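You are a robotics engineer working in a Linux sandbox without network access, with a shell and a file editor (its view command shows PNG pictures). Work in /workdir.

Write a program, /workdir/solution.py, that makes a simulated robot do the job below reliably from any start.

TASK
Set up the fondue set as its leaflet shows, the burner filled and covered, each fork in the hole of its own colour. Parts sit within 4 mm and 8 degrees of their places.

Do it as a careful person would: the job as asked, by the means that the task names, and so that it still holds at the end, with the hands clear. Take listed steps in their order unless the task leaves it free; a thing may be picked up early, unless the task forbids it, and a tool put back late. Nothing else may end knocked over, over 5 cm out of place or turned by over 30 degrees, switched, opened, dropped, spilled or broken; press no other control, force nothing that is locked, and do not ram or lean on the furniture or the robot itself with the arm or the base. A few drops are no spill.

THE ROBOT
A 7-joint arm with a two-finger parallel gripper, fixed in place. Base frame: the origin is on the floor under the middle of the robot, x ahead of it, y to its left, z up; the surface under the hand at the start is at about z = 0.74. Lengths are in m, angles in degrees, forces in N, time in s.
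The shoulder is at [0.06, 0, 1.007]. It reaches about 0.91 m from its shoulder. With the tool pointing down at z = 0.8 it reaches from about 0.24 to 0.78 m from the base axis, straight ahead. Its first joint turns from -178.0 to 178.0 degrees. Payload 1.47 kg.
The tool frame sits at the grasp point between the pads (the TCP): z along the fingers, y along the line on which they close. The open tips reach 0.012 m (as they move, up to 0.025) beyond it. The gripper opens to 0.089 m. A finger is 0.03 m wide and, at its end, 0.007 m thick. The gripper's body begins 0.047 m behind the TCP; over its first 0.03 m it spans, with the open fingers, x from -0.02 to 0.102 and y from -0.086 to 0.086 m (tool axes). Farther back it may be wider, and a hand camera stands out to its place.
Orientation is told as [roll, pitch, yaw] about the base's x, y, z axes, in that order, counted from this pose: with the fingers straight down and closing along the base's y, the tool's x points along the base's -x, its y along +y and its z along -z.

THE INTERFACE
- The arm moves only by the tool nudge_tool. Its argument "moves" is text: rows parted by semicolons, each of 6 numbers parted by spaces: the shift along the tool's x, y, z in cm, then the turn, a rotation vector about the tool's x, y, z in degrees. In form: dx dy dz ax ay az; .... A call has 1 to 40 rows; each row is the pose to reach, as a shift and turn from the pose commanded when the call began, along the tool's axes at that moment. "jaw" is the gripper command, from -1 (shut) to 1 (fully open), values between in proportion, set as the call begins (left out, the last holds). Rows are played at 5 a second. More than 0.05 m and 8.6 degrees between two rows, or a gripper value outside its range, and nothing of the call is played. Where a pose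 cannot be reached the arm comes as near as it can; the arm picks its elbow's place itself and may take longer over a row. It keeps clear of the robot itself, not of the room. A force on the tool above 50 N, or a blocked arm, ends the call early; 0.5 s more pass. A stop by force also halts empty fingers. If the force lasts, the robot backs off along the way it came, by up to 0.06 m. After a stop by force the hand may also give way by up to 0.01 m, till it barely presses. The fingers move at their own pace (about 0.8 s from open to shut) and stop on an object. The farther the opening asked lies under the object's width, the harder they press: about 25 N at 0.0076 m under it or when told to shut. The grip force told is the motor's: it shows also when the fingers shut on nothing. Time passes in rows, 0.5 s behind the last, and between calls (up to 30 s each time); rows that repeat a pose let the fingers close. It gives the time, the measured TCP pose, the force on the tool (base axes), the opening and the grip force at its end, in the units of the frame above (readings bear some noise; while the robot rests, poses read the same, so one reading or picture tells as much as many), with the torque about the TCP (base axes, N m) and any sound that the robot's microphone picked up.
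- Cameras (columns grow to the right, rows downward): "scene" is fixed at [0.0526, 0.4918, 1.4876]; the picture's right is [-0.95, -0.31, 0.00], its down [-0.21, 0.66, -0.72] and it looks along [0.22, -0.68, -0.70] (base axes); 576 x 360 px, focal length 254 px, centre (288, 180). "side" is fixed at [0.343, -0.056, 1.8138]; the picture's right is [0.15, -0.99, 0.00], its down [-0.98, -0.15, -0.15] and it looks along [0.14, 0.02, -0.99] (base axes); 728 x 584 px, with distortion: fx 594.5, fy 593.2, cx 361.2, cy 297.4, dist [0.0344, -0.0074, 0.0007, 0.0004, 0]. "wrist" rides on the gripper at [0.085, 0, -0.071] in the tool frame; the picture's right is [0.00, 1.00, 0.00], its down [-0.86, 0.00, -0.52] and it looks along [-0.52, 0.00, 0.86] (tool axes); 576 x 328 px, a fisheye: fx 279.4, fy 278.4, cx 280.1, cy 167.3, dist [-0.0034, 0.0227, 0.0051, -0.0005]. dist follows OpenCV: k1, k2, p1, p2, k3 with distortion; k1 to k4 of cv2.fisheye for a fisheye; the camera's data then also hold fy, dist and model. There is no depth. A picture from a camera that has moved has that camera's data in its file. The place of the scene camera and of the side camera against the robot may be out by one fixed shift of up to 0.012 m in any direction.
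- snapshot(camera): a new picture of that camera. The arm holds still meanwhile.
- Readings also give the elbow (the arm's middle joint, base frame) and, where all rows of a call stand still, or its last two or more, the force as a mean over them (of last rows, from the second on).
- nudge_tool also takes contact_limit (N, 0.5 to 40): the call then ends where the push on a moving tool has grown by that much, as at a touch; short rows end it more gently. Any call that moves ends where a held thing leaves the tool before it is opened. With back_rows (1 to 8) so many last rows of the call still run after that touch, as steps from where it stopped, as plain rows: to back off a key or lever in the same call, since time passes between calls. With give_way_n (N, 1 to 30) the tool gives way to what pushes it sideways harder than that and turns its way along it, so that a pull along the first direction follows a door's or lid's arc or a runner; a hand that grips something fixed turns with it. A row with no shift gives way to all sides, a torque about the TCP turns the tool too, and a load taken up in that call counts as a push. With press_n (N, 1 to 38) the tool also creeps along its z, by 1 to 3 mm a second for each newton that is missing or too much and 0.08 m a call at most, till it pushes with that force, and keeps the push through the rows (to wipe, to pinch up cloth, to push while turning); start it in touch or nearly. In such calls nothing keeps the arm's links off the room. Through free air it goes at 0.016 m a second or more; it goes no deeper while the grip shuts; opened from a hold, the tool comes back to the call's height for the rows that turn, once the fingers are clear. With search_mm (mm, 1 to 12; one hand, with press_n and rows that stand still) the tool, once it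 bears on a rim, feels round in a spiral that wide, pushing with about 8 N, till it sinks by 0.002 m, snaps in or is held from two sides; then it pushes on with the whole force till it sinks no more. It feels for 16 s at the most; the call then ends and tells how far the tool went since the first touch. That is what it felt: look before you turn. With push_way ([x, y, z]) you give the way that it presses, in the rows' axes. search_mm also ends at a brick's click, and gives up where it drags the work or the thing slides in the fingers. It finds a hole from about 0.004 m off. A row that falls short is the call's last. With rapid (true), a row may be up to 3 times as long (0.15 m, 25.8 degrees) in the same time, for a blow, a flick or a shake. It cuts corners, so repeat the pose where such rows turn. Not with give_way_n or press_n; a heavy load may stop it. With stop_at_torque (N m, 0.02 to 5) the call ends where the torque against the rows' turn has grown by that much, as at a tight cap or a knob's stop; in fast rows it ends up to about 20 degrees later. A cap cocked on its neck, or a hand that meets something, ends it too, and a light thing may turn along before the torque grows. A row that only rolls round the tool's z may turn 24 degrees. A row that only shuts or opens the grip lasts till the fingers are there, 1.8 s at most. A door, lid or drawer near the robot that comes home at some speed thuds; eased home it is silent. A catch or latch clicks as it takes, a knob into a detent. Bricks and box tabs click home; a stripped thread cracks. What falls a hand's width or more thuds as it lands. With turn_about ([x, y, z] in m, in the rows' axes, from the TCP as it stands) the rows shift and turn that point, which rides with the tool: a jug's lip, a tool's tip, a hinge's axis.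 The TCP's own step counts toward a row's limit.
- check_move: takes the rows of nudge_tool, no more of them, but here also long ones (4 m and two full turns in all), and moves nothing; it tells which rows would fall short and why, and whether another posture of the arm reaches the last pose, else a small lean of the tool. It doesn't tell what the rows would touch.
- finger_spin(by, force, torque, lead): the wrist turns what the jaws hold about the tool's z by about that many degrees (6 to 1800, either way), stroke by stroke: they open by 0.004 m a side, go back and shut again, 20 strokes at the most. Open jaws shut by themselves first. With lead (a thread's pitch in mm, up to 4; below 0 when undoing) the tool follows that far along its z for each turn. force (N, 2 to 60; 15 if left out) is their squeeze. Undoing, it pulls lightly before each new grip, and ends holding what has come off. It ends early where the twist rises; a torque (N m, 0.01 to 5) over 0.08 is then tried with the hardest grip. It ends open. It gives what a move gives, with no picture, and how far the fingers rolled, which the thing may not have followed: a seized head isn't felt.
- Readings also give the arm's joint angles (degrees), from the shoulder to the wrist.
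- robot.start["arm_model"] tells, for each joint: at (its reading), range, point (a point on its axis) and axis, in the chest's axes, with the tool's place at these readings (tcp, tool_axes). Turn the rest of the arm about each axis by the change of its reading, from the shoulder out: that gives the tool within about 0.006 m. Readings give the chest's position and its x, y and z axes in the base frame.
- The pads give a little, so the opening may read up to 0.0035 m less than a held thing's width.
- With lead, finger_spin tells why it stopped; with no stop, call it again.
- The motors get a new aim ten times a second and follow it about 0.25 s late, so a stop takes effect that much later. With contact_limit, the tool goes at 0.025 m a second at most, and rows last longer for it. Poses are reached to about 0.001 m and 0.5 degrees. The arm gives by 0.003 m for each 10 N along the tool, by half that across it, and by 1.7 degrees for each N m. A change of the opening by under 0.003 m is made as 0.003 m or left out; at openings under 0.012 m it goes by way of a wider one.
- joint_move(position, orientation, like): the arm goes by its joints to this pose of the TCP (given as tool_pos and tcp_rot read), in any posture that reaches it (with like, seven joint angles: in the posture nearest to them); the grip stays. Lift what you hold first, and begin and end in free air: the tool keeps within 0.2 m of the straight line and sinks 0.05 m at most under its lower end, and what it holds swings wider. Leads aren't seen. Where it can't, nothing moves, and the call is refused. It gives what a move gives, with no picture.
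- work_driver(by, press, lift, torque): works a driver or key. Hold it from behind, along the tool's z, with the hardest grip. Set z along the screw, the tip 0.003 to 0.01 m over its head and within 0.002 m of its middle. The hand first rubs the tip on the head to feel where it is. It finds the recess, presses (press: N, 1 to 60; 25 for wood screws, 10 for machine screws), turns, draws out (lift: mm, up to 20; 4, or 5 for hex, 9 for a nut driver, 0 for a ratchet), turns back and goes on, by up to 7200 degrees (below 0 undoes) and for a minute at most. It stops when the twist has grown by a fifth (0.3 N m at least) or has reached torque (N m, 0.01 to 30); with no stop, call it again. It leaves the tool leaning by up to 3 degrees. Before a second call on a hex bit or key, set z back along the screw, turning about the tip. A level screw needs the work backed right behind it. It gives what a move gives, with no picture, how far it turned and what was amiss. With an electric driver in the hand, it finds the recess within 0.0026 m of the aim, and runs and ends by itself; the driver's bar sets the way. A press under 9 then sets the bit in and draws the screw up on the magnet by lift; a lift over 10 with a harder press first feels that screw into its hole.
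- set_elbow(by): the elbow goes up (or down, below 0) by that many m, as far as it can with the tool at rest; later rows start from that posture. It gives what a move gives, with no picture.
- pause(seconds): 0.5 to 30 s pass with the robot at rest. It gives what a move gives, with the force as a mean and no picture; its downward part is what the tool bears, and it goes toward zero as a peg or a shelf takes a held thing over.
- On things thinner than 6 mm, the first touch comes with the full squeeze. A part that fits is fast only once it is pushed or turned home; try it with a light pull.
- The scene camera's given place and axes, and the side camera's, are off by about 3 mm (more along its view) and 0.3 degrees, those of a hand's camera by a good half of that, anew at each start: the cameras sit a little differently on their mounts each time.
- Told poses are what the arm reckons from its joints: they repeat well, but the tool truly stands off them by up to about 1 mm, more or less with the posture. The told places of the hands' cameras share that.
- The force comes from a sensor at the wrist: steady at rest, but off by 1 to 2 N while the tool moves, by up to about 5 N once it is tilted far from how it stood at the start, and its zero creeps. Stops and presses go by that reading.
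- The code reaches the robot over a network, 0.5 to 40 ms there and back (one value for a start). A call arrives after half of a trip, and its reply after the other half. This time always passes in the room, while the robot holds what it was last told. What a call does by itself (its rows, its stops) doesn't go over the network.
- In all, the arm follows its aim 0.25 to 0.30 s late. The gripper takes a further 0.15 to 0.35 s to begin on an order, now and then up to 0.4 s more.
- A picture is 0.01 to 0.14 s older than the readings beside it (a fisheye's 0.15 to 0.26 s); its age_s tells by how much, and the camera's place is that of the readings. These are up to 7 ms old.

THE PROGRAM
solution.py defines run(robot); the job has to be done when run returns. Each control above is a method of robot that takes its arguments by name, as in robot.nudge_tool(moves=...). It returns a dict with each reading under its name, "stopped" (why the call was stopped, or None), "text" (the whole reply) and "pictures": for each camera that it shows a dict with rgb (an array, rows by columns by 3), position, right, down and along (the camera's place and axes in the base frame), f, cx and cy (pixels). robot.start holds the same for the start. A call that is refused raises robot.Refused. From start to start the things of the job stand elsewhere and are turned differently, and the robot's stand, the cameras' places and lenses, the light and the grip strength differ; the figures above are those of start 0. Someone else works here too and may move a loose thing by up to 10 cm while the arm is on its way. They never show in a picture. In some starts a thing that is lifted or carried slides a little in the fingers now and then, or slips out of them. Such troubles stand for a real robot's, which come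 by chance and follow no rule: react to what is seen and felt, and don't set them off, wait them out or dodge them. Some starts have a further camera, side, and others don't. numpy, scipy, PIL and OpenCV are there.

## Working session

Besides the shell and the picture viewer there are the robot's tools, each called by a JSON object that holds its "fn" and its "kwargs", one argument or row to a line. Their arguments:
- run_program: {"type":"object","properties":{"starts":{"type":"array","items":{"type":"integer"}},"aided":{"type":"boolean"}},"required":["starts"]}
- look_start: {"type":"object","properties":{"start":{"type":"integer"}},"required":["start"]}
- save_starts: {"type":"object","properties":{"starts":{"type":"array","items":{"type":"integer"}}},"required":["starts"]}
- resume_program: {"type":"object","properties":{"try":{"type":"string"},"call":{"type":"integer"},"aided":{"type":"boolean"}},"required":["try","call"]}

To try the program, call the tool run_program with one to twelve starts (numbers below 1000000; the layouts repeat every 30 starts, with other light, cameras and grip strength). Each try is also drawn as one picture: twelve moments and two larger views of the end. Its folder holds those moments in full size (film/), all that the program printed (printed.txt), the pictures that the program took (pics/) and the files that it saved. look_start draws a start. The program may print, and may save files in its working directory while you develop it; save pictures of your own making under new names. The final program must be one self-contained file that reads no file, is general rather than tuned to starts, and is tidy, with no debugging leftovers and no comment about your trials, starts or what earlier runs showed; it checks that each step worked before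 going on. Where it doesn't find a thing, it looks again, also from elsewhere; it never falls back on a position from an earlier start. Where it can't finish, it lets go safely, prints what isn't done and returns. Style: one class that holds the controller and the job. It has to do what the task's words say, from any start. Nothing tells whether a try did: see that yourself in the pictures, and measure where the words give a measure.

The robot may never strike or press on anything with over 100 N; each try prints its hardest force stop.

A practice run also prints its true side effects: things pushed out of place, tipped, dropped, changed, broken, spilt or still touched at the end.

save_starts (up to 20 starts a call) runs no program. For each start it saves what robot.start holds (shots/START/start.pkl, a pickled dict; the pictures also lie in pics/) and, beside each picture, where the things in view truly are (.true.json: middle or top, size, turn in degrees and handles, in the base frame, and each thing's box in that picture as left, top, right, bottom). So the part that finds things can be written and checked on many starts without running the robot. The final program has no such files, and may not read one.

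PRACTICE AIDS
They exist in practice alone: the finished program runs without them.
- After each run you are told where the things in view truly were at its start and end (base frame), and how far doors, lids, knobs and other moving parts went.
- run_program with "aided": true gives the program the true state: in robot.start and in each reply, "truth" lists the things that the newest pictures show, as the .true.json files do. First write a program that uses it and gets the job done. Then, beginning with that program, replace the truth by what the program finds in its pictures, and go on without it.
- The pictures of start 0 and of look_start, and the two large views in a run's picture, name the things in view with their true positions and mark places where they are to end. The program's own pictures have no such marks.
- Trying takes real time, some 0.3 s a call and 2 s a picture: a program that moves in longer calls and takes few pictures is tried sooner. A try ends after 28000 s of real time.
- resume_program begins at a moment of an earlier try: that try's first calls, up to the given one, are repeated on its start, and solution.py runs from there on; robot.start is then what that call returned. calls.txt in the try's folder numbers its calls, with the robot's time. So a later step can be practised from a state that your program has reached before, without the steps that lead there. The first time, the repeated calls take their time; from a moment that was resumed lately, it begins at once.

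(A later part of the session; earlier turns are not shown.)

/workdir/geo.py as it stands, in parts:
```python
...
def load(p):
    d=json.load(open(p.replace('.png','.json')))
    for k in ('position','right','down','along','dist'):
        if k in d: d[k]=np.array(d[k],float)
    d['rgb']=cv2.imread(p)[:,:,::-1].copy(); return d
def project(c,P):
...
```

```bash
cd /workdir && cat dev.py cal2.py base.py kin.py
```

```text
import numpy as np, cv2, json, glob, pickle, os, sys
from types import SimpleNamespace as NS
from scipy.spatial.transform import Rotation
np.set_printoptions(precision=4,suppress=True,linewidth=170)
for f in ('a_geom','c_vision'): exec(open(f'/workdir/src/{f}.py').read())
import geo
CAM=frame([0.085,0,-0.071],np.array([[0,1,0],[-0.8554,0,-0.5180],[-0.5180,0,0.8554]]).T)
def mkview(p,width=0.089,mount=np.zeros(6)):
    pic=geo.load(p) if isinstance(p,str) else p
    told=frame(pic['position'],Rotation.from_matrix(np.array([pic['right'],pic['down'],pic['along']]).T).as_matrix())
    v=NS(told=told,tool=told@np.linalg.inv(CAM),width=width,rgb=pic['rgb'],dist=[float(x) for x in pic['dist']],focal=np.float32([pic['f'],pic['fy']]),centre=np.float32([pic['cx'],pic['cy']]))
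    v.camera=told@frame(mount[:3],turn(mount[3:]))
    v.gx,v.gy,v.edges=edge_maps(pic['rgb'].astype(np.float32))
    v.valid=np.zeros(pic['rgb'].shape[:2],np.float32); v.valid[3:-3,3:-3]=1
    return v
def mkshape(tubes,circles,walls=(),boxes=()):
    E=[];W=[];I=[]
    for i,(x,y,r,z) in enumerate(circles):
        a=np.linspace(0,360,int(np.clip(r*4,24,120)),endpoint=False)
        E.append((polar(r,a,z)+[x,y,0])/1000);W.append(polar(1,a+90));I+=[i]*len(a)
    return NS(tubes=np.array(tubes,float).reshape(-1,6)/1000,edges=np.vstack(E),ways=np.vstack(W),ids=np.array(I),walls=np.array(walls,float).reshape(-1,5)/1000,boxes=np.array(boxes,float).reshape(-1,2,3)/1000)
def overlay(v,items,k=3,gain=1.3,box=None,fingers=False):
    im=cv2.resize((255*(v.rgb[:,:,::-1]/255.)**(1/gain)).astype(np.uint8),None,fx=k,fy=k,interpolation=cv2.INTER_CUBIC)
    al=[]
    for sh,pose in items:
        P,W=outline(v,sh,pose)
        if not len(P): continue
        uv=project(v,carry(pose,P)); al.append(uv)
        for u in uv: cv2.circle(im,tuple(int(x) for x in ((u+0.5)*k-0.5)*16),14,(0,255,0),-1,cv2.LINE_AA,4)
    if fingers:
        for b in hand_boxes(v.width)[:8]:
            c=grid(*b.T)
            for i in range(8):
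                for j in range(i):
                    if bin(i^j).count('1')==1:
                        cv2.polylines(im,[((project(v,carry(v.tool,np.linspace(c[i],c[j],8)))+0.5)*k).astype(np.int32)],False,(255,0,255),1)
    if box and al:
        uv=np.vstack(al)*k; c=(uv.min(0)+uv.max(0))/2; h=max((uv.max(0)-uv.min(0)).max()/2*1.2,40*k); s=box/2/h
        im=cv2.warpAffine(im,np.array([[s,0,box/2-s*c[0]],[0,s,box/2-s*c[1]]]),(box,box),flags=cv2.INTER_AREA)
    elif box: im=cv2.resize(im,(box,box))
    return im
def sheet(ims,cols,out='/workdir/v/m.png'):
    ims=list(ims)
    while len(ims)%cols: ims.append(np.zeros_like(ims[0]))
    cv2.imwrite(out,np.vstack([np.hstack(ims[i:i+cols]) for i in range(0,len(ims),cols)]))
def calib(obs,build,x0,sig,mounts,free_mount=False,reaches=(5,4,3,2.5,2,2,2)):
    """obs: [(view, mount id, pose fn(x))]; build(x)->shape"""
    x=dict(x0); names=list(sig); ms=sorted({o[1] for o in obs}) if free_mount else []
    for reach in reaches:
        n=len(names)+6*len(ms); H=np.zeros((n,n)); g=np.zeros(n); res=[]
        sh=build(x); shs=[build({**x,k:x[k]+0.002}) for k in names]
        for v,m,pf in obs:
            v.camera=v.told@frame(mounts[m][:3],turn(mounts[m][3:]))
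            pose=pf(x); seen=in_sight(v,sh,pose,sh.edges)
            if seen.sum()<5: continue
            uv,nr=edge_pixels(v,pose,sh.edges[seen],sh.ways[seen]); off,w=edge_offsets(v,uv,nr,reach)
            J=np.zeros((len(uv),n))
            for i,k in enumerate(names):
                s2=shs[i] if len(shs[i].edges)==len(sh.edges) else sh
                J[:,i]=((project(v,carry(pf({**x,k:x[k]+0.002}),s2.edges[seen]))-uv)*nr).sum(1)/0.002
            if free_mount:
                for i in range(6):
                    mm=mounts[m].copy(); mm[i]+=1e-5; c=v.camera; v.camera=v.told@frame(mm[:3],turn(mm[3:]))
                    J[:,len(names)+6*ms.index(m)+i]=((project(v,carry(pose,sh.edges[seen]))-uv)*nr).sum(1)/1e-2; v.camera=c
            w=w/(1+(off/(0.3*reach))**2); H+=J.T@(J*w[:,None]); g+=J.T@(w*off); res.append(np.c_[sh.ids[seen],off,w])
        pr=np.r_[[1/sig[k]**2 for k in names],np.tile([1/2**2]*3+[1/4**2]*3,len(ms))]
        cur=np.r_[[x[k]-x0[k] for k in names],np.concatenate([mounts[m]*1000 for m in ms]) if ms else []]
        d=np.linalg.solve(H+np.diag(pr),g-pr*cur)
        for i,k in enumerate(names): x[k]+=d[i]
        for i,m in enumerate(ms): mounts[m]=mounts[m]+d[len(names)+6*i:][:6]/1000
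    sd=np.sqrt(np.diag(np.linalg.inv(H+np.diag(pr))))
    print(' '.join('%s=%.2f(%.2f)'%(k,x[k],sd[i]) for i,k in enumerate(names)))
    res=np.vstack(res)
    print('  per circle n/weight/rms:',' '.join('%d:%d/%.2f/%.2f'%(i,(res[:,0]==i).sum(),res[res[:,0]==i,2].mean(),np.sqrt(np.average(res[res[:,0]==i,1]**2,weights=res[res[:,0]==i,2]+1e-9))) for i in np.unique(res[:,0])))
    return x
from dev import *
import contextlib,io
src=open('cal1.py').read(); exec(src[src.index("a='runs"):src.index("mounts={")])
c='runs/010_start10/pics/%03d_wrist.png'
mounts=pickle.load(open('mounts.pkl','rb')); mounts[10]=np.zeros(6)
xp=dict(R=90,h=9.5,si=26.2,so=29.5,sh=13.5,ki=5.2,ko=11,kh=21.2,bc=70.1,x2=550,y2=10,z=752,a2=0)
obs=[(mkview(b%i,w),10,p2) for i,w in [(2,.089),(5,.089),(28,.05),(32,.05),(34,.05),(72,.06),(106,.075),(139,.035),(163,.017),(94,0),(159,.017)]]
with contextlib.redirect_stdout(io.StringIO()):
  x=calib(obs,lambda x:plate(x,False),xp,dict(x2=3,y2=3,a2=1),mounts,True,reaches=(8,8,6,6,5,4,4,3,3))
x=calib(obs,lambda x:plate(x,False),x,dict(x2=3,y2=3,a2=1,R=1,h=1,kh=1,ki=1,ko=1,bc=1),mounts,True,reaches=(3,3,2.5,2,2,2));print(mounts[10]*1000)
pickle.dump(mounts,open('mounts.pkl','wb'))
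ims=[]
def P(i,a=0): return lambda x:frame(np.array([x['x%d'%i],x['y%d'%i],x.get('z%d'%i,752)])/1000,spin(x.get('a%d'%i,0)))
def do(name,obs,build,x0,pos,dims,show):
    print(name)
    with contextlib.redirect_stdout(io.StringIO()): x=calib(obs,build,x0,{k:3 for k in pos},mounts,reaches=(5,4,3,3))
    x=calib(obs,build,x,{k:2 for k in pos+dims},mounts,reaches=(4,3,3,2.5,2,2,2))
    for i in show: ims.append(overlay(obs[i][0],[(build(x),obs[i][2](x))],box=480,k=2))
    return x
if __name__=='__main__':
  cup=lambda x:mkshape([(0,0,x['ri'],x['ro'],0,x['h']),(0,0,0,x['ri']+1,0,x['f'])],[(0,0,x['ro'],x['h']),(0,0,x['ri'],x['h']),(0,0,x['ri'],x['f']),(0,0,x['ro'],0)])
  do('cup',[(mkview(b%i,w),10,P(0)) for i,w in [(9,.07),(11,.07),(16,.07),(2,.089)]]+[(mkview(a%i),2,P(1)) for i in (3,57,61)],cup,dict(ri=22.5,ro=25,h=24,f=4,x0=651,y0=-266,x1=498,y1=-31.5),['x0','y0','x1','y1'],['ri','ro','h','f'],[2,4])
  gel=lambda x:mkshape([(0,0,0,x['rb'],0,x['h']),(0,0,0,x['ro'],x['b'],x['h'])],[(0,0,x['ro'],x['h']),(0,0,x['ri'],x['h']),(0,0,x['ro'],x['b']),(0,0,x['rb'],x['f'])])
  fs=[f for f in sorted(glob.glob('runs/009_start10/pics/*wrist.png'))]; n=[int(os.path.basename(f)[:3]) for f in fs]; print(n[10:20])
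  do('gel',[(mkview(b%i,w),10,P(0)) for i,w in [(n[12],.06),(n[13],.06),(n[14],.06),(2,.089)]]+[(mkview(a%i),2,P(1)) for i in (3,8,57)],gel,dict(ri=19.5,ro=20.5,rb=20,h=30,b=25,f=2,x0=578,y0=-138,x1=474,y1=-104.5),['x0','y0','x1','y1'],['ri','ro','h','f','b','rb'],[2,5])
  col=lambda x:mkshape([(0,0,26,x['ro'],0,x['h']),(0,0,x['ri'],x['ro'],21,x['h'])],[(0,0,x['ro'],x['h']),(0,0,x['ri'],x['h']),(0,0,x['ro'],0),(0,0,x['ri'],x['b'])])
  do('collar',[(mkview(b%i,w),10,P(0)) for i,w in [(77,.075),(80,.075),(85,.075),(98,0),(163,.017)]]+[(mkview(a%i),2,P(1)) for i in (18,35)],col,dict(ri=16,ro=28.5,h=25,b=21,x0=698,y0=20,x1=720,y1=83.5),['x0','y0','x1','y1'],['ri','ro','h','b'],[1,2])
  sn=lambda x:mkshape([(0,0,0,x['ro'],x['d0'],x['d1']),(0,0,0,x['rk'],x['d1'],x['h2'])],[(0,0,x['ro'],x['d1']),(0,0,x['ro'],x['d0']),(0,0,x['rk'],x['d1']),(0,0,x['rk'],x['h2']),(0,0,x['rt'],x['h'])])
  do('snuffer',[(mkview(b%i,w),10,P(0)) for i,w in [(111,.035),(114,.035),(117,.035),(2,.089)]]+[(mkview(a%i),2,P(1)) for i in (13,75,23)],sn,dict(ro=22,d0=4,d1=6.5,rk=7.8,rt=5.5,h=24.5,h2=22,x0=462,y0=-155,x1=612,y1=-168.5),['x0','y0','x1','y1'],['ro','d0','d1','rk','rt','h','h2'],[2,5])
  leg=lambda x:mkshape([(0,0,0,x['r'],x['s0'],x['s1']),(0,0,0,x['p'],x['s1'],x['p1'])],[(0,0,x['r'],x['s0']),(0,0,x['r'],x['s1']),(0,0,x['p'],x['s1']),(0,0,x['p'],x['p1']),(0,0,x['t'],x['h'])])
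  do('leg',[(mkview(b%i,w),10,P(0)) for i,w in [(146,.035),(150,.035),(156,.017),(180,.035),(184,.035)]]+[(mkview(a2%44),2,P(1))],leg,dict(r=8.5,s0=11,s1=89,p=4.7,p1=97,t=3,h=100,x0=480,y0=225,z0=755,x1=479,y1=374.5,z1=755),['x0','y0','x1','y1'],['r','s0','s1','p','p1','t','h'],[1,4,5])
  def ring(x):
    S=[polar(x['bc'],a)[:2] for a in (0,120,240)]
    return mkshape([(0,0,x['ri'],x['ro'],0,x['h'])]+[(*s,x['li'],x['lo'],0,x['lh']) for s in S],[(0,0,r,z) for r in (x['ri'],x['ro']) for z in (0,x['h'])]+[(*s,r,z) for s in S for r in (x['li'],x['lo']) for z in (x['lh'],0)])
  do('ring',[(mkview(b%i,w),10,P(0)) for i,w in [(241,.035),(244,.035),(247,.035),(180,.035),(150,.035)]]+[(mkview(a2%39),2,P(1)),(mkview(a%48),2,P(1))],ring,dict(ri=46,ro=60,h=12,bc=70,li=6,lo=11,lh=12,x0=580,y0=210,x1=579,y1=359.5,a0=0,a1=0),['x0','y0','x1','y1','a0','a1'],['ri','ro','h','bc','li','lo','lh'],[2])
  sheet(ims,4)
import numpy as np, cv2, pickle, os, time
from scipy.spatial.transform import Rotation as Rot
DOWN=np.diag([-1.,1,-1])
def rpy2R(r): return Rot.from_euler('xyz',r,degrees=True).as_matrix()@DOWN
def R2rpy(R): return Rot.from_matrix(R@DOWN).as_euler('xyz',degrees=True)
def ori(yaw=0,pitch=0,roll=0): return rpy2R([roll,pitch,yaw])
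class Arm:
    def __init__(s,robot):
        s.r=robot; s.take(robot.start); s.n=0
    def take(s,o):
        s.o=o; s.p=np.array(o['tool_pos'],float); s.R=rpy2R(o['tcp_rot']); return o
    def rows(s,p,R,step=0.04,ang=8.0):
        d=s.R.T@(np.array(p)-s.p); w=Rot.from_matrix(s.R.T@R).as_rotvec(degrees=True)
        n=int(max(1,np.ceil(np.linalg.norm(d)/step),np.ceil(np.linalg.norm(w)/ang)))
        return [np.r_[d*100*k/n,w*k/n] for k in range(1,n+1)]
    def play(s,rows,**kw):
        return s.take(s.r.nudge_tool(moves='; '.join(' '.join('%.4f'%v for v in r) for r in rows),**kw))
    def go(s,p,R=None,step=0.04,ang=8.0,hold=0,**kw):
        R=s.R if R is None else R
        rows=s.rows(p,R,step,ang); rows+= [rows[-1]]*hold
        if len(rows)>40:
            s.play(rows[:40],**kw); return s.go(p,R,step,ang,hold,**kw)
        o=s.play(rows,**kw)
        print('go',np.round(p,4),'->',o['tool_pos'],o['tcp_rot'],'F',o['ft_force'],'w',o['width'],o['stopped'] or '')
        return o
    def jaw(s,w,n=4):
        o=s.play([np.zeros(6)]*n,jaw=float(np.clip(w/0.0445-1,-1,1)))
        print('jaw',w,'->',o['width'],o['grasp_force'],'F',o['ft_force'],'T',o['wrist_torque']); return o
    def snap(s,cam='wrist',name=None):
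        o=s.r.snapshot(camera=cam); s.so=o; pic=o['pictures'][cam]
        return pic
    def jgo(s,p,R):
        from kin import Kin
        if not hasattr(s,'k'): s.k=Kin(s.r.start)
        q=s.k.ik(np.array(p,float),R)
        t0=s.o['t']
        o=s.take(s.r.joint_move(position=[float(v) for v in p],orientation=[float(v) for v in R2rpy(R)],like=[float(v) for v in np.degrees(q)]))
        print('jgo',np.round(p,3),np.degrees(q).round(0),'->',o['tool_pos'],o['tcp_rot'],o['joint angles'],'dt %.1f'%(o['t']-t0),o['stopped'] or '')
        return o
import numpy as np
from scipy.spatial.transform import Rotation as Rot
def rot(axis,a):
    x,y,z=axis; K=np.array([[0,-z,y],[z,0,-x],[-y,x,0]])
    return np.eye(3)+np.sin(a)*K+(1-np.cos(a))*(K@K)
class Kin:
    def __init__(s,start):
        m=start['arm_model']; s.q0=np.radians(m['at']); s.lim=np.radians(m['range'])
        C=np.array(start['chest axes']).T; c=np.array(start['chest position'])
        s.pt=np.array(m['point'])@C.T+c; ax=np.array(m['axis'])@C.T; s.ax=ax/np.linalg.norm(ax,axis=1)[:,None]
        s.p0=C@m['tcp']+c; s.R0=C@np.array(m['tool_axes']).T
    def fk(s,q):
        R=np.eye(3);t=np.zeros(3);P=[];A=[]
        for i in range(7):
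            P.append(R@s.pt[i]+t);A.append(R@s.ax[i])
            Ri=rot(s.ax[i],q[i]-s.q0[i]); t=t+R@(s.pt[i]-Ri@s.pt[i]); R=R@Ri
        return R@s.p0+t,R@s.R0,np.array(P),np.array(A)
    def ik(s,p,R,q=None,j3=0):
        az=np.arctan2(p[1],p[0]-0.06)
        if q is None:
            yaw=np.arctan2(R[1,1],R[0,1])-np.pi/2
            q=np.array([az,0.5,j3,1.7,0,1.2,(az-yaw)%(2*np.pi)-np.pi])
        q=q.copy()
        for it in range(60):
            pp,RR,P,A=s.fk(q)
            e=np.r_[p-pp,0.3*Rot.from_matrix(R@RR.T).as_rotvec()]
            if np.linalg.norm(e)<1e-4: return q
            J=np.vstack([np.cross(A,pp-P).T,0.3*A.T]); J[:,2]=0
            d=J.T@np.linalg.solve(J@J.T+1e-4*np.eye(6),e)
            q+=d*min(1,0.3/np.abs(d).max())
        return None
```

```bash
cd /workdir && cat explore1.py cal1.py geo.py; cat tab.txt | head -70; ls runs
```

```text
import sys,os
sys.path.insert(0,'/workdir')
from base import *
import io,contextlib
def O(yaw,tilt=0,az=0):
    ax=np.array([np.sin(np.radians(az)),-np.cos(np.radians(az)),0])
    return Rot.from_rotvec(ax*tilt,degrees=True).as_matrix()@ori(yaw)
def ext(w): return 0.0591+np.sqrt(0.055**2-(w/2-0.009)**2)+0.0606-0.15
Z=np.array([0,0,1.])
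def run(robot):
    a=Arm(robot); T={}
    log=[]
    def say(*x): log.append(' '.join(str(v) for v in x))
    def snap():
        a.snap()
        for t in a.so.get('truth',[]) if isinstance(a.so.get('truth'),list) else a.so['truth']['things']:
            T[t['name']]=t
    def tr(n):
        t=T[n]
        if n=='iron leg': t=min([x for x in (a.so['truth'] if isinstance(a.so['truth'],list) else a.so['truth']['things']) if x['name']==n],key=lambda x:np.linalg.norm(np.array(x['centre'])[:2]-a.p[:2]))
        return t['centre'],t['foot_top_z'],t['yaw'],t['tilt']
    def over(p,R,safe):
        if a.p[2]<safe-0.01: a.go([a.p[0],a.p[1],safe])
        a.jgo([p[0],p[1],safe],R)
    def fine(p,R):
        a.go(p,R,step=0.03,hold=2)
        if np.linalg.norm(a.p-p)>0.0006: a.go(p,R,hold=2)
    def force(): o=a.take(robot.pause(seconds=0.6)); return np.array(o['mean force']),np.array(o['wrist_torque'])
    def pp(name,g,R,w,opn,dst,R2,safe=0.95,rel=None,hover=0.012):
        """g: tip point at grasp; dst: expected tip point at the end"""
        for _ in range(3):
            g0=g(); p=np.array(g0)-R[:,2]*ext(w); over(p,R,safe); a.jaw(opn); snap(); fine(p+0.04*Z,R); snap()
            if np.linalg.norm(g()-g0)<0.0015: break
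            say('moved')
        fine(p,R); f0=force(); snap(); a.jaw(0,6); say(name,'grip',a.o['width'],a.o['grasp_force'],a.o['ft_force']); snap()
        a.go(p+0.03*Z,R,step=0.015); f1=force(); snap(); say('  load',(f1[0]-f0[0]).round(2),(f1[1]-f0[1]).round(2),'w',a.o['width'],tr(name))
        q=np.array(dst)-R2[:,2]*ext(w); over(q,R2,safe); snap(); fine(q+0.04*Z,R2); snap(); fine(q+hover*Z,R2); snap(); say('  hover',a.p,tr(name))
        o=a.go(q-0.008*Z,R2,step=(hover+0.008)/38,contact_limit=4); say('  touch dz',(a.p-q).round(4),o['ft_force'],bool(o['stopped'])); snap()
        a.jaw(rel or opn); a.go(a.p+0.05*Z); snap(); say('  end',tr(name))
    with contextlib.redirect_stdout(io.StringIO()):
      try:
        C=np.array([0.55,0.01,0.760])
        a.jgo([0.52,-0.15,1.0],O(180)); snap(); a.jgo([0.52,0.2,1.0],O(180)); snap()
        xy=lambda n:np.r_[T[n]['centre'][:2],0]
        pp('burner cup',lambda:xy('burner cup')+Z*0.762,O(270),0.05,0.07,C+Z*0.011,O(270))
        pp('fuel gel insert',lambda:xy('fuel gel insert')+Z*0.7755,O(150),0.041,0.06,C+Z*0.0265,O(150),hover=0.026)
        pp('brass burner collar',lambda:xy('brass burner collar')+Z*0.761,O(270),0.057,0.075,C+Z*0.020,O(270),hover=0.026)
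        pp('snuffer',lambda:xy('snuffer')+Z*0.765,O(180),0.0156,0.035,C+Z*0.045,O(180))
        for k,(ang,yaw) in enumerate([(0,180),(120,270),(240,270)]):
            S=C+0.07*np.array([np.cos(np.radians(ang)),np.sin(np.radians(ang)),0])
            pp('iron leg',lambda:np.array([0.48,0.175+0.05*k,0.820]),O(270),0.017,0.035,S+Z*0.066,O(yaw),safe=1.0,hover=0.02)
        u=np.array([0.5,0.866,0])
        pp('iron pot ring',lambda:xy('iron pot ring')+[-0.01,0,0]+0.053*u+Z*0.7535,O(150),0.014,0.035,C+0.053*u+Z*0.09,O(150),safe=1.0,hover=0.02)
        u=np.array([-1,0,0])
        pp('fondue pot',lambda:xy('fondue pot')+0.055*u+Z*0.793,O(90),0.004,0.035,C+0.055*u+Z*0.14,O(90),safe=1.0,hover=0.015)
        pp('fork ring',lambda:xy('fork ring')+Z*0.762,O(270),0.038,0.05,C+Z*0.17,O(270),safe=1.02,hover=0.015)
        for n,ang,yaw in [('red',270,180),('yellow',330,240),('green',30,120),('blue',90,180),('white',150,240),('purple',210,120)]:
            S=C+0.04*np.array([np.cos(np.radians(ang)),np.sin(np.radians(ang)),0])
            n=n+' fondue fork'
            pp(n,lambda:xy(n)+Z*0.862,O(180),0.014,0.028,S+Z*0.218,O(yaw),safe=1.10,hover=0.075)
      finally:
        sys.__stdout__.write('\n'.join(log)+'\n')
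from dev import *
a='runs/006_start2/pics/%03d_wrist.png'; a2='runs/007_start2/pics/%03d_wrist.png'; b='runs/009_start10/pics/%03d_wrist.png'; b8='runs/008_start10/pics/%03d_wrist.png'
def plate(x,full=True):
    S=[polar(x['bc'],a)[:2] for a in (0,120,240)]
    return mkshape([(0,0,0,x['R'],0,x['h']),(0,0,x['si'],x['so'],x['h'],x['sh'])]+[(*s,x['ki'],x['ko'],x['h'],x['kh']) for s in S],
      [(0,0,x['R'],x['h']),(0,0,x['R'],0)]+([(0,0,x['si'],x['sh']),(0,0,x['so'],x['sh']),(0,0,x['si'],x['h']),(0,0,x['so'],x['h'])] if full else [])+[(*s,r,z) for s in S for r,z in [(x['ki'],x['kh']),(x['ko'],x['kh']),(x['ko'],x['h'])]])
p2=lambda x:frame(np.array([x['x2'],x['y2'],x['z']])/1000,spin(x['a2']))
mounts={2:np.zeros(6),10:np.zeros(6)}
x0=dict(R=89.8,h=9,si=26.5,so=30,sh=14,ki=5.5,ko=11,kh=21,bc=70,x2=550,y2=160,z=752,a2=0)
obs=[(mkview(a%i),2,p2) for i in (27,30,48,53,57)]+[(mkview(a2%i),2,p2) for i in (4,9,14)]
mounts[2][1]=0.002
x=calib(obs,lambda x:plate(x,False),x0,dict(x2=3,y2=3,a2=1),mounts,True,reaches=(8,8,6,6,5,4,4,3,3));print(mounts[2]*1000)
x=calib(obs,lambda x:plate(x,False),x,dict(x2=3,y2=3,a2=1,R=1,h=1,kh=1,ki=1,ko=1,bc=1),mounts,True,reaches=(4,3,3,3,2.5,2,2,2));print(mounts[2]*1000)
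x=calib(obs,plate,x,{k:1 for k in x0 if k!='z'},mounts,True,reaches=(3,2.5,2,2,2,2));print(mounts[2]*1000)
sheet([overlay(o[0],[(plate(x),p2(x))],box=600,k=2,gain=1.6) for i,o in enumerate(obs) if i in (1,6,7)],3)
for o in obs:
    calib([o],plate,x,dict(x2=3,y2=3,z=3),mounts,False,reaches=(3,2.5,2,2))
pickle.dump(mounts,open('mounts.pkl','wb'))
import numpy as np, cv2, json, pickle
def load(p):
    d=json.load(open(p.replace('.png','.json')))
    for k in ('position','right','down','along','dist'):
        if k in d: d[k]=np.array(d[k],float)
    d['rgb']=cv2.imread(p)[:,:,::-1].copy(); return d
def project(c,P):
    P=np.asarray(P,float)-c['position']
    x,y,z=P@c['right'],P@c['down'],P@c['along']
    m=c.get('model')
    if m=='fisheye':
        r=np.hypot(x,y)+1e-12; t=np.arctan2(r,z); k=c['dist']; t2=t*t
        s=t*(1+t2*(k[0]+t2*(k[1]+t2*(k[2]+t2*k[3]))))/r; u,v=x*s,y*s
    else:
        u,v=x/z,y/z
        if m:
            k1,k2,p1,p2,k3=c['dist']; r2=u*u+v*v; g=1+r2*(k1+r2*(k2+r2*k3))
            u,v=u*g+2*p1*u*v+p2*(r2+2*u*u),v*g+p1*(r2+2*v*v)+2*p2*u*v
    return np.stack([c['cx']+c['f']*u,c['cy']+c.get('fy',c['f'])*v],-1)
def ray(c,uv):
    uv=np.asarray(uv,float); u=(uv[...,0]-c['cx'])/c['f']; v=(uv[...,1]-c['cy'])/c.get('fy',c['f'])
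    m=c.get('model')
    if m=='fisheye':
        r=np.hypot(u,v)+1e-12; t=r.copy(); k=c['dist']
        for _ in range(10):
            t2=t*t; t=r/(1+t2*(k[0]+t2*(k[1]+t2*(k[2]+t2*k[3]))))
        d=np.stack([u/r*np.sin(t),v/r*np.sin(t),np.cos(t)],-1)
    else:
        x,y=u,v
        if m:
            k1,k2,p1,p2,k3=c['dist']
            for _ in range(8):
                r2=x*x+y*y; g=1+r2*(k1+r2*(k2+r2*k3))
                x,y=(u-2*p1*x*y-p2*(r2+2*x*x))/g,(v-p1*(r2+2*y*y)-2*p2*x*y)/g
        d=np.stack([x,y,np.ones_like(x)],-1); d/=np.linalg.norm(d,axis=-1,keepdims=True)
    return d@np.array([c['right'],c['down'],c['along']])
def onplane(c,uv,z):
    d=ray(c,uv); return c['position']+d*((z-c['position'][2])/d[...,2])[...,None]
def tri(obs):
    A=np.zeros((3,3));b=np.zeros(3)
    for c,uv in obs:
        d=ray(c,uv); M=np.eye(3)-np.outer(d,d); A+=M; b+=M@c['position']
    return np.linalg.solve(A,b)
def ortho(c,cx,cy,z,half,res=0.0005):
    hx,hy=(half,half) if np.isscalar(half) else half
    X,Y=np.meshgrid(cx+np.arange(hx,-hx,-res),cy+np.arange(hy,-hy,-res),indexing='ij')
    uv=project(c,np.stack([X,Y,np.full_like(X,z)],-1)).astype(np.float32)
    return cv2.remap(c['rgb'],uv[...,0],uv[...,1],cv2.INTER_CUBIC)
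== 0 [0.4502, -0.1065, 1.0197] ['scene', 'wrist', 'side'] [-0.0001, 0.0001, 1.0069] ['time_s', 'things']
    blue fork [0.73, -0.215, 0.821] [0.014, 0.014, 0.131] -90.0 [0.756, 0.887] 
    brass burner collar [0.643, -0.298, 0.764] [0.057, 0.057, 0.025] 68.0 [0.752, 0.777] 
    burner cup [0.488, -0.315, 0.764] [0.05, 0.05, 0.024] 2.0 [0.752, 0.776] 
    pot [0.711, 0.366, 0.785] [0.152, 0.114, 0.067] -172.0 [0.752, 0.819] 
    fork ring [0.704, 0.12, 0.765] [0.116, 0.116, 0.027] -90.0 [0.752, 0.779] 
    fuel gel insert [0.565, -0.322, 0.767] [0.041, 0.041, 0.03] 10.0 [0.752, 0.782] 
    green fork [0.68, -0.125, 0.821] [0.014, 0.014, 0.131] -90.0 [0.756, 0.887] 
    iron leg [0.48, 0.175, 0.805] [0.017, 0.017, 0.1] -90.0 [0.755, 0.855] 
    iron leg [0.48, 0.225, 0.805] [0.017, 0.017, 0.1] -90.0 [0.755, 0.855] 
    iron leg [0.48, 0.275, 0.805] [0.017, 0.017, 0.1] -90.0 [0.755, 0.855] 
    iron pot ring [0.59, 0.21, 0.758] [0.142, 0.141, 0.012] -90.0 [0.752, 0.764] 
    purple fork [0.73, -0.125, 0.821] [0.014, 0.014, 0.131] -90.0 [0.756, 0.887] 
    red fork [0.73, -0.17, 0.821] [0.014, 0.014, 0.131] -90.0 [0.756, 0.887] 
    snuffer [0.448, -0.141, 0.764] [0.044, 0.044, 0.024] -27.0 [0.752, 0.777] 
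    white fork [0.68, -0.17, 0.821] [0.014, 0.014, 0.131] -90.0 [0.756, 0.887] 
    yellow fork [0.68, -0.215, 0.821] [0.014, 0.014, 0.131] -90.0 [0.756, 0.887] 
== 1 [0.4484, 0.2904, 1.0254] ['scene', 'wrist', 'side'] [0.0001, 0.0002, 1.0069] ['time_s', 'things']
    blue fork [0.73, -0.115, 0.821] [0.014, 0.014, 0.131] -90.0 [0.756, 0.887] 
    brass burner collar [0.487, -0.095, 0.764] [0.057, 0.057, 0.025] 89.0 [0.752, 0.777] 
    burner cup [0.756, 0.077, 0.764] [0.05, 0.05, 0.024] 165.0 [0.752, 0.776] 
    pot [0.706, 0.487, 0.782] [0.152, 0.114, 0.067] 27.0 [0.73, 0.834] 
    fork ring [0.704, 0.22, 0.765] [0.116, 0.116, 0.027] -90.0 [0.752, 0.779] 
    fuel gel insert [0.745, -0.209, 0.767] [0.041, 0.041, 0.03] 137.0 [0.752, 0.782] 
    green fork [0.68, -0.025, 0.821] [0.014, 0.014, 0.131] -90.0 [0.756, 0.887] 
    iron leg [0.48, 0.275, 0.805] [0.017, 0.017, 0.1] -90.0 [0.755, 0.855] 
    iron leg [0.48, 0.325, 0.805] [0.017, 0.017, 0.1] -90.0 [0.755, 0.855] 
    iron leg [0.48, 0.375, 0.805] [0.017, 0.017, 0.1] -90.0 [0.755, 0.855] 
    iron pot ring [0.59, 0.31, 0.758] [0.142, 0.141, 0.012] -90.0 [0.752, 0.764] 
    purple fork [0.73, -0.025, 0.821] [0.014, 0.014, 0.131] -90.0 [0.756, 0.887] 
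    red fork [0.73, -0.07, 0.821] [0.014, 0.014, 0.131] -90.0 [0.756, 0.887] 
    snuffer [0.623, -0.184, 0.764] [0.044, 0.044, 0.024] -84.0 [0.752, 0.776] 
    white fork [0.68, -0.07, 0.821] [0.014, 0.014, 0.131] -90.0 [0.756, 0.887] 
    yellow fork [0.68, -0.115, 0.821] [0.014, 0.014, 0.131] -90.0 [0.756, 0.887] 
== 2 [0.3849, -0.0704, 1.0756] ['scene', 'wrist', 'side'] [0.0002, 0.0, 1.007] ['time_s', 'things']
    blue fork [0.73, -0.065, 0.821] [0.014, 0.014, 0.131] -90.0 [0.756, 0.887] 
    brass burner collar [0.721, 0.084, 0.764] [0.057, 0.057, 0.025] -170.0 [0.752, 0.777] 
    burner cup [0.499, -0.031, 0.764] [0.05, 0.05, 0.024] -124.0 [0.752, 0.776] 
    pot [0.702, 0.438, 0.785] [0.152, 0.114, 0.067] -90.0 [0.752, 0.819] 
    fork ring [0.704, 0.27, 0.765] [0.116, 0.116, 0.027] -90.0 [0.752, 0.779] 
    fuel gel insert [0.475, -0.104, 0.767] [0.041, 0.041, 0.03] -105.0 [0.752, 0.782] 
    green fork [0.68, 0.025, 0.821] [0.014, 0.014, 0.131] -90.0 [0.756, 0.887] 
    iron leg [0.48, 0.325, 0.805] [0.017, 0.017, 0.1] -90.0 [0.755, 0.855] 
    iron leg [0.48, 0.375, 0.805] [0.017, 0.017, 0.1] -90.0 [0.755, 0.855] 
    iron leg [0.48, 0.425, 0.805] [0.017, 0.017, 0.1] -90.0 [0.755, 0.855] 
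    iron pot ring [0.59, 0.36, 0.758] [0.142, 0.141, 0.012] -90.0 [0.752, 0.764] 
    purple fork [0.73, 0.025, 0.821] [0.014, 0.014, 0.131] -90.0 [0.756, 0.887] 
    red fork [0.73, -0.02, 0.821] [0.014, 0.014, 0.131] -90.0 [0.756, 0.887] 
    snuffer [0.613, -0.168, 0.764] [0.044, 0.044, 0.024] 115.0 [0.752, 0.776] 
    white fork [0.68, -0.02, 0.821] [0.014, 0.014, 0.131] -90.0 [0.756, 0.887] 
    yellow fork [0.68, -0.065, 0.821] [0.014, 0.014, 0.131] -90.0 [0.756, 0.887] 
== 3 [0.4079, 0.25, 1.0584] ['scene', 'wrist', 'side'] [-0.0001, -0.0001, 1.0069] ['time_s', 'things']
    blue fork [0.73, -0.165, 0.821] [0.014, 0.014, 0.131] -90.0 [0.756, 0.887] 
    brass burner collar [0.754, -0.018, 0.764] [0.057, 0.057, 0.025] -84.0 [0.752, 0.777] 
    burner cup [0.628, -0.104, 0.764] [0.05, 0.05, 0.024] 87.0 [0.752, 0.776] 
    pot [0.717, 0.434, 0.783] [0.152, 0.114, 0.067] -171.0 [0.733, 0.833] 
    fork ring [0.704, 0.17, 0.765] [0.116, 0.116, 0.027] -90.0 [0.752, 0.779] 
    fuel gel insert [0.525, -0.224, 0.767] [0.041, 0.041, 0.03] 29.0 [0.752, 0.782] 
    green fork [0.68, -0.075, 0.821] [0.014, 0.014, 0.131] -90.0 [0.756, 0.887] 
    iron leg [0.48, 0.225, 0.805] [0.017, 0.017, 0.1] -90.0 [0.755, 0.855] 
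    iron leg [0.48, 0.275, 0.805] [0.017, 0.017, 0.1] -90.0 [0.755, 0.855] 
    iron leg [0.48, 0.325, 0.805] [0.017, 0.017, 0.1] -90.0 [0.755, 0.855] 
    iron pot ring [0.59, 0.26, 0.758] [0.142, 0.141, 0.012] -90.0 [0.752, 0.764] 
    purple fork [0.73, -0.075, 0.821] [0.014, 0.014, 0.131] -90.0 [0.756, 0.887] 
    red fork [0.73, -0.12, 0.821] [0.014, 0.014, 0.131] -90.0 [0.756, 0.887] 
    snuffer [0.638, -0.266, 0.764] [0.044, 0.044, 0.024] 48.0 [0.752, 0.776] 
    white fork [0.68, -0.12, 0.821] [0.014, 0.014, 0.131] -90.0 [0.756, 0.887] 
    yellow fork [0.68, -0.165, 0.821] [0.014, 0.014, 0.131] -90.0 [0.756, 0.887] 
== 4 [0.273, 0.3533, 1.1088] ['scene', 'wrist', 'side'] [0.0002, -0.0001, 1.0071] ['time_s', 'things']
    blue fork [0.73, -0.115, 0.821] [0.014, 0.014, 0.131] -90.0 [0.756, 0.887] 
002_start1
004_start2
005_start2
006_start2
007_start2
008_start10
009_start10
010_start10
```

View /workdir/start0/pics/000_scene.png

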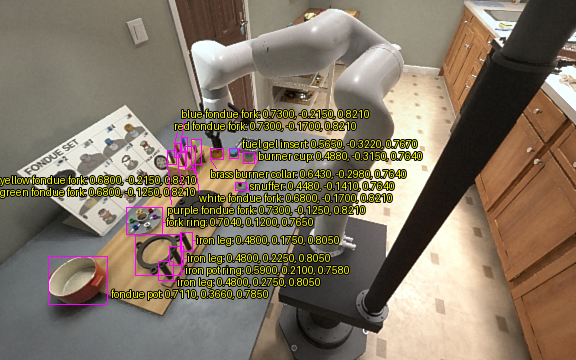

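View /workdir/start0/pics/000_wrist.png

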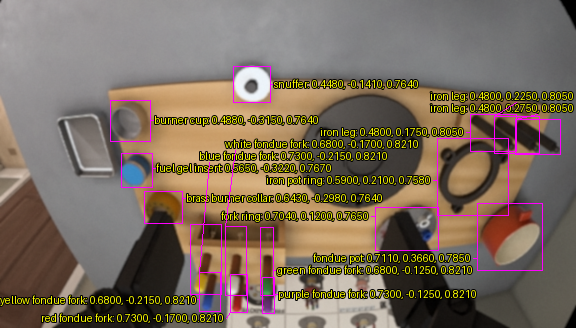

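```bash
cd /workdir && cat leaf.py; cat mont.py mp.py; python -c "
import json
d=json.load(open('shots/1/pics/000_wrist.true.json')); print(json.dumps(d)[:1500])
"; ls shots/1/pics shots/4/pics; python - <<'E'
import json,glob,numpy as np
for s in range(30):
    T={}
    for f in glob.glob(f'/workdir/shots/{s}/pics/*.true.json'):
        for t in json.load(open(f))['things']: T.setdefault(t['name'],t) 
    def f(n):
        t=T.get(n)
        return '   ?   ' if not t else '%.3f,%.3f y%4d t%2d'%(t['centre'][0],t['centre'][1],t['yaw'],t.get('tilt',0))
    y0=T['red fondue fork']['centre'][1]+0.18 if 'red fondue fork' in T else np.nan
    print(s,'y0 %.2f'%y0,'|pot',f('fondue pot'),'|fr',f('fork ring'),'|ring',f('iron pot ring'),'side' if glob.glob(f'/workdir/shots/{s}/pics/*side.png') else '')
E
```

```text
from geo import *
import glob
A=np.array([0.955,0.304,1.003]);B=np.array([0.806,0.298,0.745]); U=np.array([0.006,-0.42,0])
fs=sorted(glob.glob('runs/005_start2/pics/*wrist.png'))
s,t=np.meshgrid(np.linspace(-0.02,1.02,1800),np.linspace(-0.02,1.02,1300))
P=A+s[...,None]*U+t[...,None]*(B-A)
best=np.full(s.shape,1e9);out=np.zeros(s.shape+(3,),np.uint8)
for f in fs[-6:]:
    c=load(f); uv=project(c,P).astype(np.float32)
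    im=cv2.remap(c['rgb'],uv[...,0],uv[...,1],cv2.INTER_CUBIC)
    d=np.linalg.norm(P-c['position'],axis=-1)
    ok=(uv[...,0]>0)&(uv[...,0]<575)&(uv[...,1]>0)&(uv[...,1]<327)&~((uv[...,1]>200)&((uv[...,0]<195)|(uv[...,0]>372)))
    d[~ok]=1e9; m=d<best; out[m]=im[m]; best[m]=d[m]
cv2.imwrite('v/c.png',out[:,:,::-1])
import pickle,cv2,numpy as np,sys
cam=sys.argv[1]; ids=[int(x) for x in sys.argv[3:]]; cols=int(sys.argv[2])
ims=[]
for s in ids:
    st=pickle.load(open(f'shots/{s}/start.pkl','rb'))
    if cam not in st['pictures']: continue
    im=st['pictures'][cam]['rgb'][:,:,::-1].copy()
    cv2.putText(im,str(s),(5,20),0,0.7,(0,255,255),2); ims.append(im)
while len(ims)%cols: ims.append(np.zeros_like(ims[0]))
cv2.imwrite('v/m.png',np.vstack([np.hstack(ims[i:i+cols]) for i in range(0,len(ims),cols)]))
import cv2,numpy as np,sys,glob,os
d=sys.argv[1]; cols=int(sys.argv[2]); k=float(sys.argv[3])
fs=sorted(glob.glob(d+'/pics/*wrist.png'))
if len(sys.argv)>4: fs=fs[int(sys.argv[4]):int(sys.argv[5])]
ims=[]
for f in fs:
    im=cv2.imread(f); im=cv2.resize(im,None,fx=k,fy=k,interpolation=cv2.INTER_CUBIC)
    cv2.putText(im,os.path.basename(f)[:4],(5,20),0,0.7,(0,255,255),2); ims.append(im)
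while len(ims)%cols: ims.append(np.zeros_like(ims[0]))
cv2.imwrite('v/m.png',np.vstack([np.hstack(ims[i:i+cols]) for i in range(0,len(ims),cols)]))
{"time_s": 0.0, "things": [{"name": "burner cup", "centre": [0.756, 0.077, 0.764], "size": [0.05, 0.05, 0.024], "yaw": 165.0, "tilt": 0, "foot_top_z": [0.752, 0.776]}, {"name": "fuel gel insert", "centre": [0.745, -0.209, 0.767], "size": [0.041, 0.041, 0.03], "yaw": 137.0, "tilt": 0, "foot_top_z": [0.752, 0.782], "box": [45, 233, 58, 249]}, {"name": "brass burner collar", "centre": [0.487, -0.095, 0.764], "size": [0.057, 0.057, 0.025], "yaw": 89.0, "tilt": 0, "foot_top_z": [0.752, 0.777], "box": [28, 106, 64, 147]}, {"name": "snuffer", "centre": [0.623, -0.184, 0.764], "size": [0.044, 0.044, 0.024], "yaw": -84.0, "tilt": 0, "foot_top_z": [0.752, 0.776], "box": [34, 182, 51, 201]}, {"name": "iron leg", "centre": [0.48, 0.375, 0.805], "size": [0.017, 0.017, 0.1], "yaw": -90.0, "tilt": 0, "foot_top_z": [0.755, 0.855], "box": [339, 105, 371, 145]}, {"name": "iron leg", "centre": [0.48, 0.325, 0.805], "size": [0.017, 0.017, 0.1], "yaw": -90.0, "tilt": 0, "foot_top_z": [0.755, 0.855], "box": [300, 104, 323, 145]}, {"name": "iron leg", "centre": [0.48, 0.275, 0.805], "size": [0.017, 0.017, 0.1], "yaw": -90.0, "tilt": 0, "foot_top_z": [0.755, 0.855], "box": [255, 104, 274, 145]}, {"name": "iron pot ring", "centre": [0.59, 0.31, 0.758], "size": [0.142, 0.141, 0.012], "yaw": -90.0, "tilt": 0, "foot_top_z": [0.752, 0.764], "box": [241, 135, 346, 219]}, {"name": "fondue pot", "centre": [0.706, 0.487, 0.782], "size": [0.152, 0.114, 0.067], "yaw": 27.0, "tilt": 13, "foot_top_z": [0.73, 0.8
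shots/1/pics:
000_scene.json
000_scene.png
000_scene.true.json
000_side.json
000_side.png
000_side.true.json
000_wrist.json
000_wrist.png
000_wrist.true.json

shots/4/pics:
000_scene.json
000_scene.png
000_scene.true.json
000_side.json
000_side.png
000_side.true.json
000_wrist.json
000_wrist.png
000_wrist.true.json
0 y0 0.01 |pot 0.711,0.366 y-172 t 0 |fr 0.704,0.120 y -90 t 0 |ring 0.590,0.210 y -90 t 0 side
1 y0 0.11 |pot 0.706,0.487 y  27 t13 |fr 0.704,0.220 y -90 t 0 |ring 0.590,0.310 y -90 t 0 side
2 y0 0.16 |pot 0.702,0.438 y -90 t 0 |fr 0.704,0.270 y -90 t 0 |ring 0.590,0.360 y -90 t 0 side
3 y0 0.06 |pot 0.717,0.434 y-171 t14 |fr 0.704,0.170 y -90 t 0 |ring 0.590,0.260 y -90 t 0 side
4 y0 0.11 |pot 0.702,0.388 y -90 t 0 |fr 0.704,0.220 y -90 t 0 |ring 0.590,0.310 y -90 t 0 side
5 y0 0.06 |pot 0.717,0.437 y  -9 t13 |fr 0.704,0.170 y -90 t 0 |ring 0.590,0.260 y -90 t 0 side
6 y0 0.06 |pot 0.763,0.387 y-120 t 0 |fr 0.704,0.170 y -90 t 0 |ring 0.590,0.260 y -90 t 0 side
7 y0 0.01 |pot 0.725,0.386 y -24 t13 |fr 0.704,0.120 y -90 t 0 |ring 0.590,0.210 y -90 t 0 side
8 y0 0.11 |pot 0.595,0.486 y-179 t13 |fr 0.704,0.220 y -90 t 0 |ring 0.590,0.310 y -90 t 0 side
9 y0 0.21 |pot 0.702,0.488 y -90 t 0 |fr 0.715,0.182 y  89 t 0 |ring 0.590,0.410 y -90 t 0 side
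10 y0 0.01 |pot 0.702,0.288 y -90 t 0 |fr 0.704,0.120 y -90 t 0 |ring 0.590,0.210 y -90 t 0 side
11 y0 0.01 |pot 0.764,0.358 y  96 t 0 |fr 0.704,0.120 y -90 t 0 |ring 0.590,0.210 y -90 t 0 side
12 y0 0.06 |pot 0.702,0.338 y -90 t 0 |fr 0.704,0.170 y -90 t 0 |ring 0.590,0.260 y -90 t 0 side
13 y0 0.01 |pot 0.637,0.380 y -12 t16 |fr 0.704,0.120 y -90 t 0 |ring 0.590,0.210 y -90 t 0 side
14 y0 0.01 |pot 0.775,0.329 y -72 t16 |fr 0.704,0.120 y -90 t 0 |ring 0.590,0.210 y -90 t 0 side
15 y0 0.11 |pot 0.702,0.388 y -90 t 0 |fr 0.724,0.159 y 179 t 0 |ring 0.590,0.310 y -90 t 0 side
16 y0 0.11 |pot 0.702,0.388 y -90 t 0 |fr 0.704,0.220 y -90 t 0 |ring 0.590,0.310 y -90 t 0 side
17 y0 0.01 |pot 0.629,0.384 y -19 t14 |fr 0.704,0.120 y -90 t 0 |ring 0.590,0.210 y -90 t 0 side
18 y0 0.21 |pot 0.673,0.568 y-168 t 0 |fr 0.704,0.320 y -90 t 0 |ring 0.590,0.410 y -90 t 0 side
19 y0 0.11 |pot 0.702,0.388 y -90 t 0 |fr 0.704,0.220 y -90 t 0 |ring 0.590,0.310 y -90 t 0 side
20 y0 0.01 |pot 0.662,0.385 y   3 t14 |fr 0.704,0.120 y -90 t 0 |ring 0.590,0.210 y -90 t 0 side
21 y0 0.06 |pot 0.730,0.416 y   5 t 0 |fr 0.704,0.170 y -90 t 0 |ring 0.590,0.260 y -90 t 0 side
22 y0 0.01 |pot 0.782,0.339 y-111 t13 |fr 0.704,0.120 y -90 t 0 |ring 0.590,0.210 y -90 t 0 side
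23 y0 0.06 |pot 0.778,0.372 y  10 t15 |fr 0.704,0.170 y -90 t 0 |ring 0.592,0.355 y -93 t 0 side
24 y0 0.21 |pot 0.702,0.488 y -90 t 0 |fr 0.704,0.320 y -90 t 0 |ring 0.590,0.410 y -90 t 0 side
25 y0 -0.09 |pot 0.613,0.287 y 173 t13 |fr 0.704,0.020 y -90 t 0 |ring 0.590,0.110 y -90 t 0 side
26 y0 0.01 |pot 0.596,0.367 y 173 t 0 |fr 0.704,0.120 y -90 t 0 |ring 0.590,0.210 y -90 t 0 side
27 y0 0.11 |pot 0.654,0.457 y-179 t 0 |fr 0.704,0.220 y -90 t 0 |ring 0.590,0.310 y -90 t 0 side
28 y0 0.21 |pot 0.702,0.488 y -90 t 0 |fr 0.704,0.320 y -90 t 0 |ring 0.590,0.410 y -90 t 0 side
29 y0 0.06 |pot 0.702,0.338 y -90 t 0 |fr 0.704,0.170 y -90 t 0 |ring 0.590,0.260 y -90 t 0 side
```

```bash
cd /workdir && python - <<'E'
from geo import *
import glob
ims=[]
for s in range(30):
    T={}
    for f in glob.glob(f'/workdir/shots/{s}/pics/*.true.json'):
        for t in json.load(open(f))['things']: T.setdefault(t['name'],t) 
    y0=T['red fondue fork']['centre'][1]+0.18
    c=load(f'shots/{s}/pics/000_side.png')
    A=np.array([0.955,0.304-0.16+y0,1.003]);B=np.array([0.806,0.298-0.16+y0,0.745]); U=np.array([0.006,-0.42,0])
    a,t=np.meshgrid(np.linspace(-0.25,1.25,378),np.linspace(-0.15,1.15,234))
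    P=A+a[...,None]*U+t[...,None]*(B-A)
    uv=project(c,P).astype(np.float32); im=cv2.remap(c['rgb'],uv[...,0],uv[...,1],cv2.INTER_CUBIC)[:,:,::-1].copy()
    cv2.rectangle(im,(63,27),(315,207),(0,255,0),1)
    cv2.putText(im,str(s),(5,20),0,0.7,(0,255,255),2); ims.append(im)
cv2.imwrite('v/m.png',np.vstack([np.hstack(ims[i:i+5]) for i in range(0,30,5)]))
E
```

```text
(no output)
```

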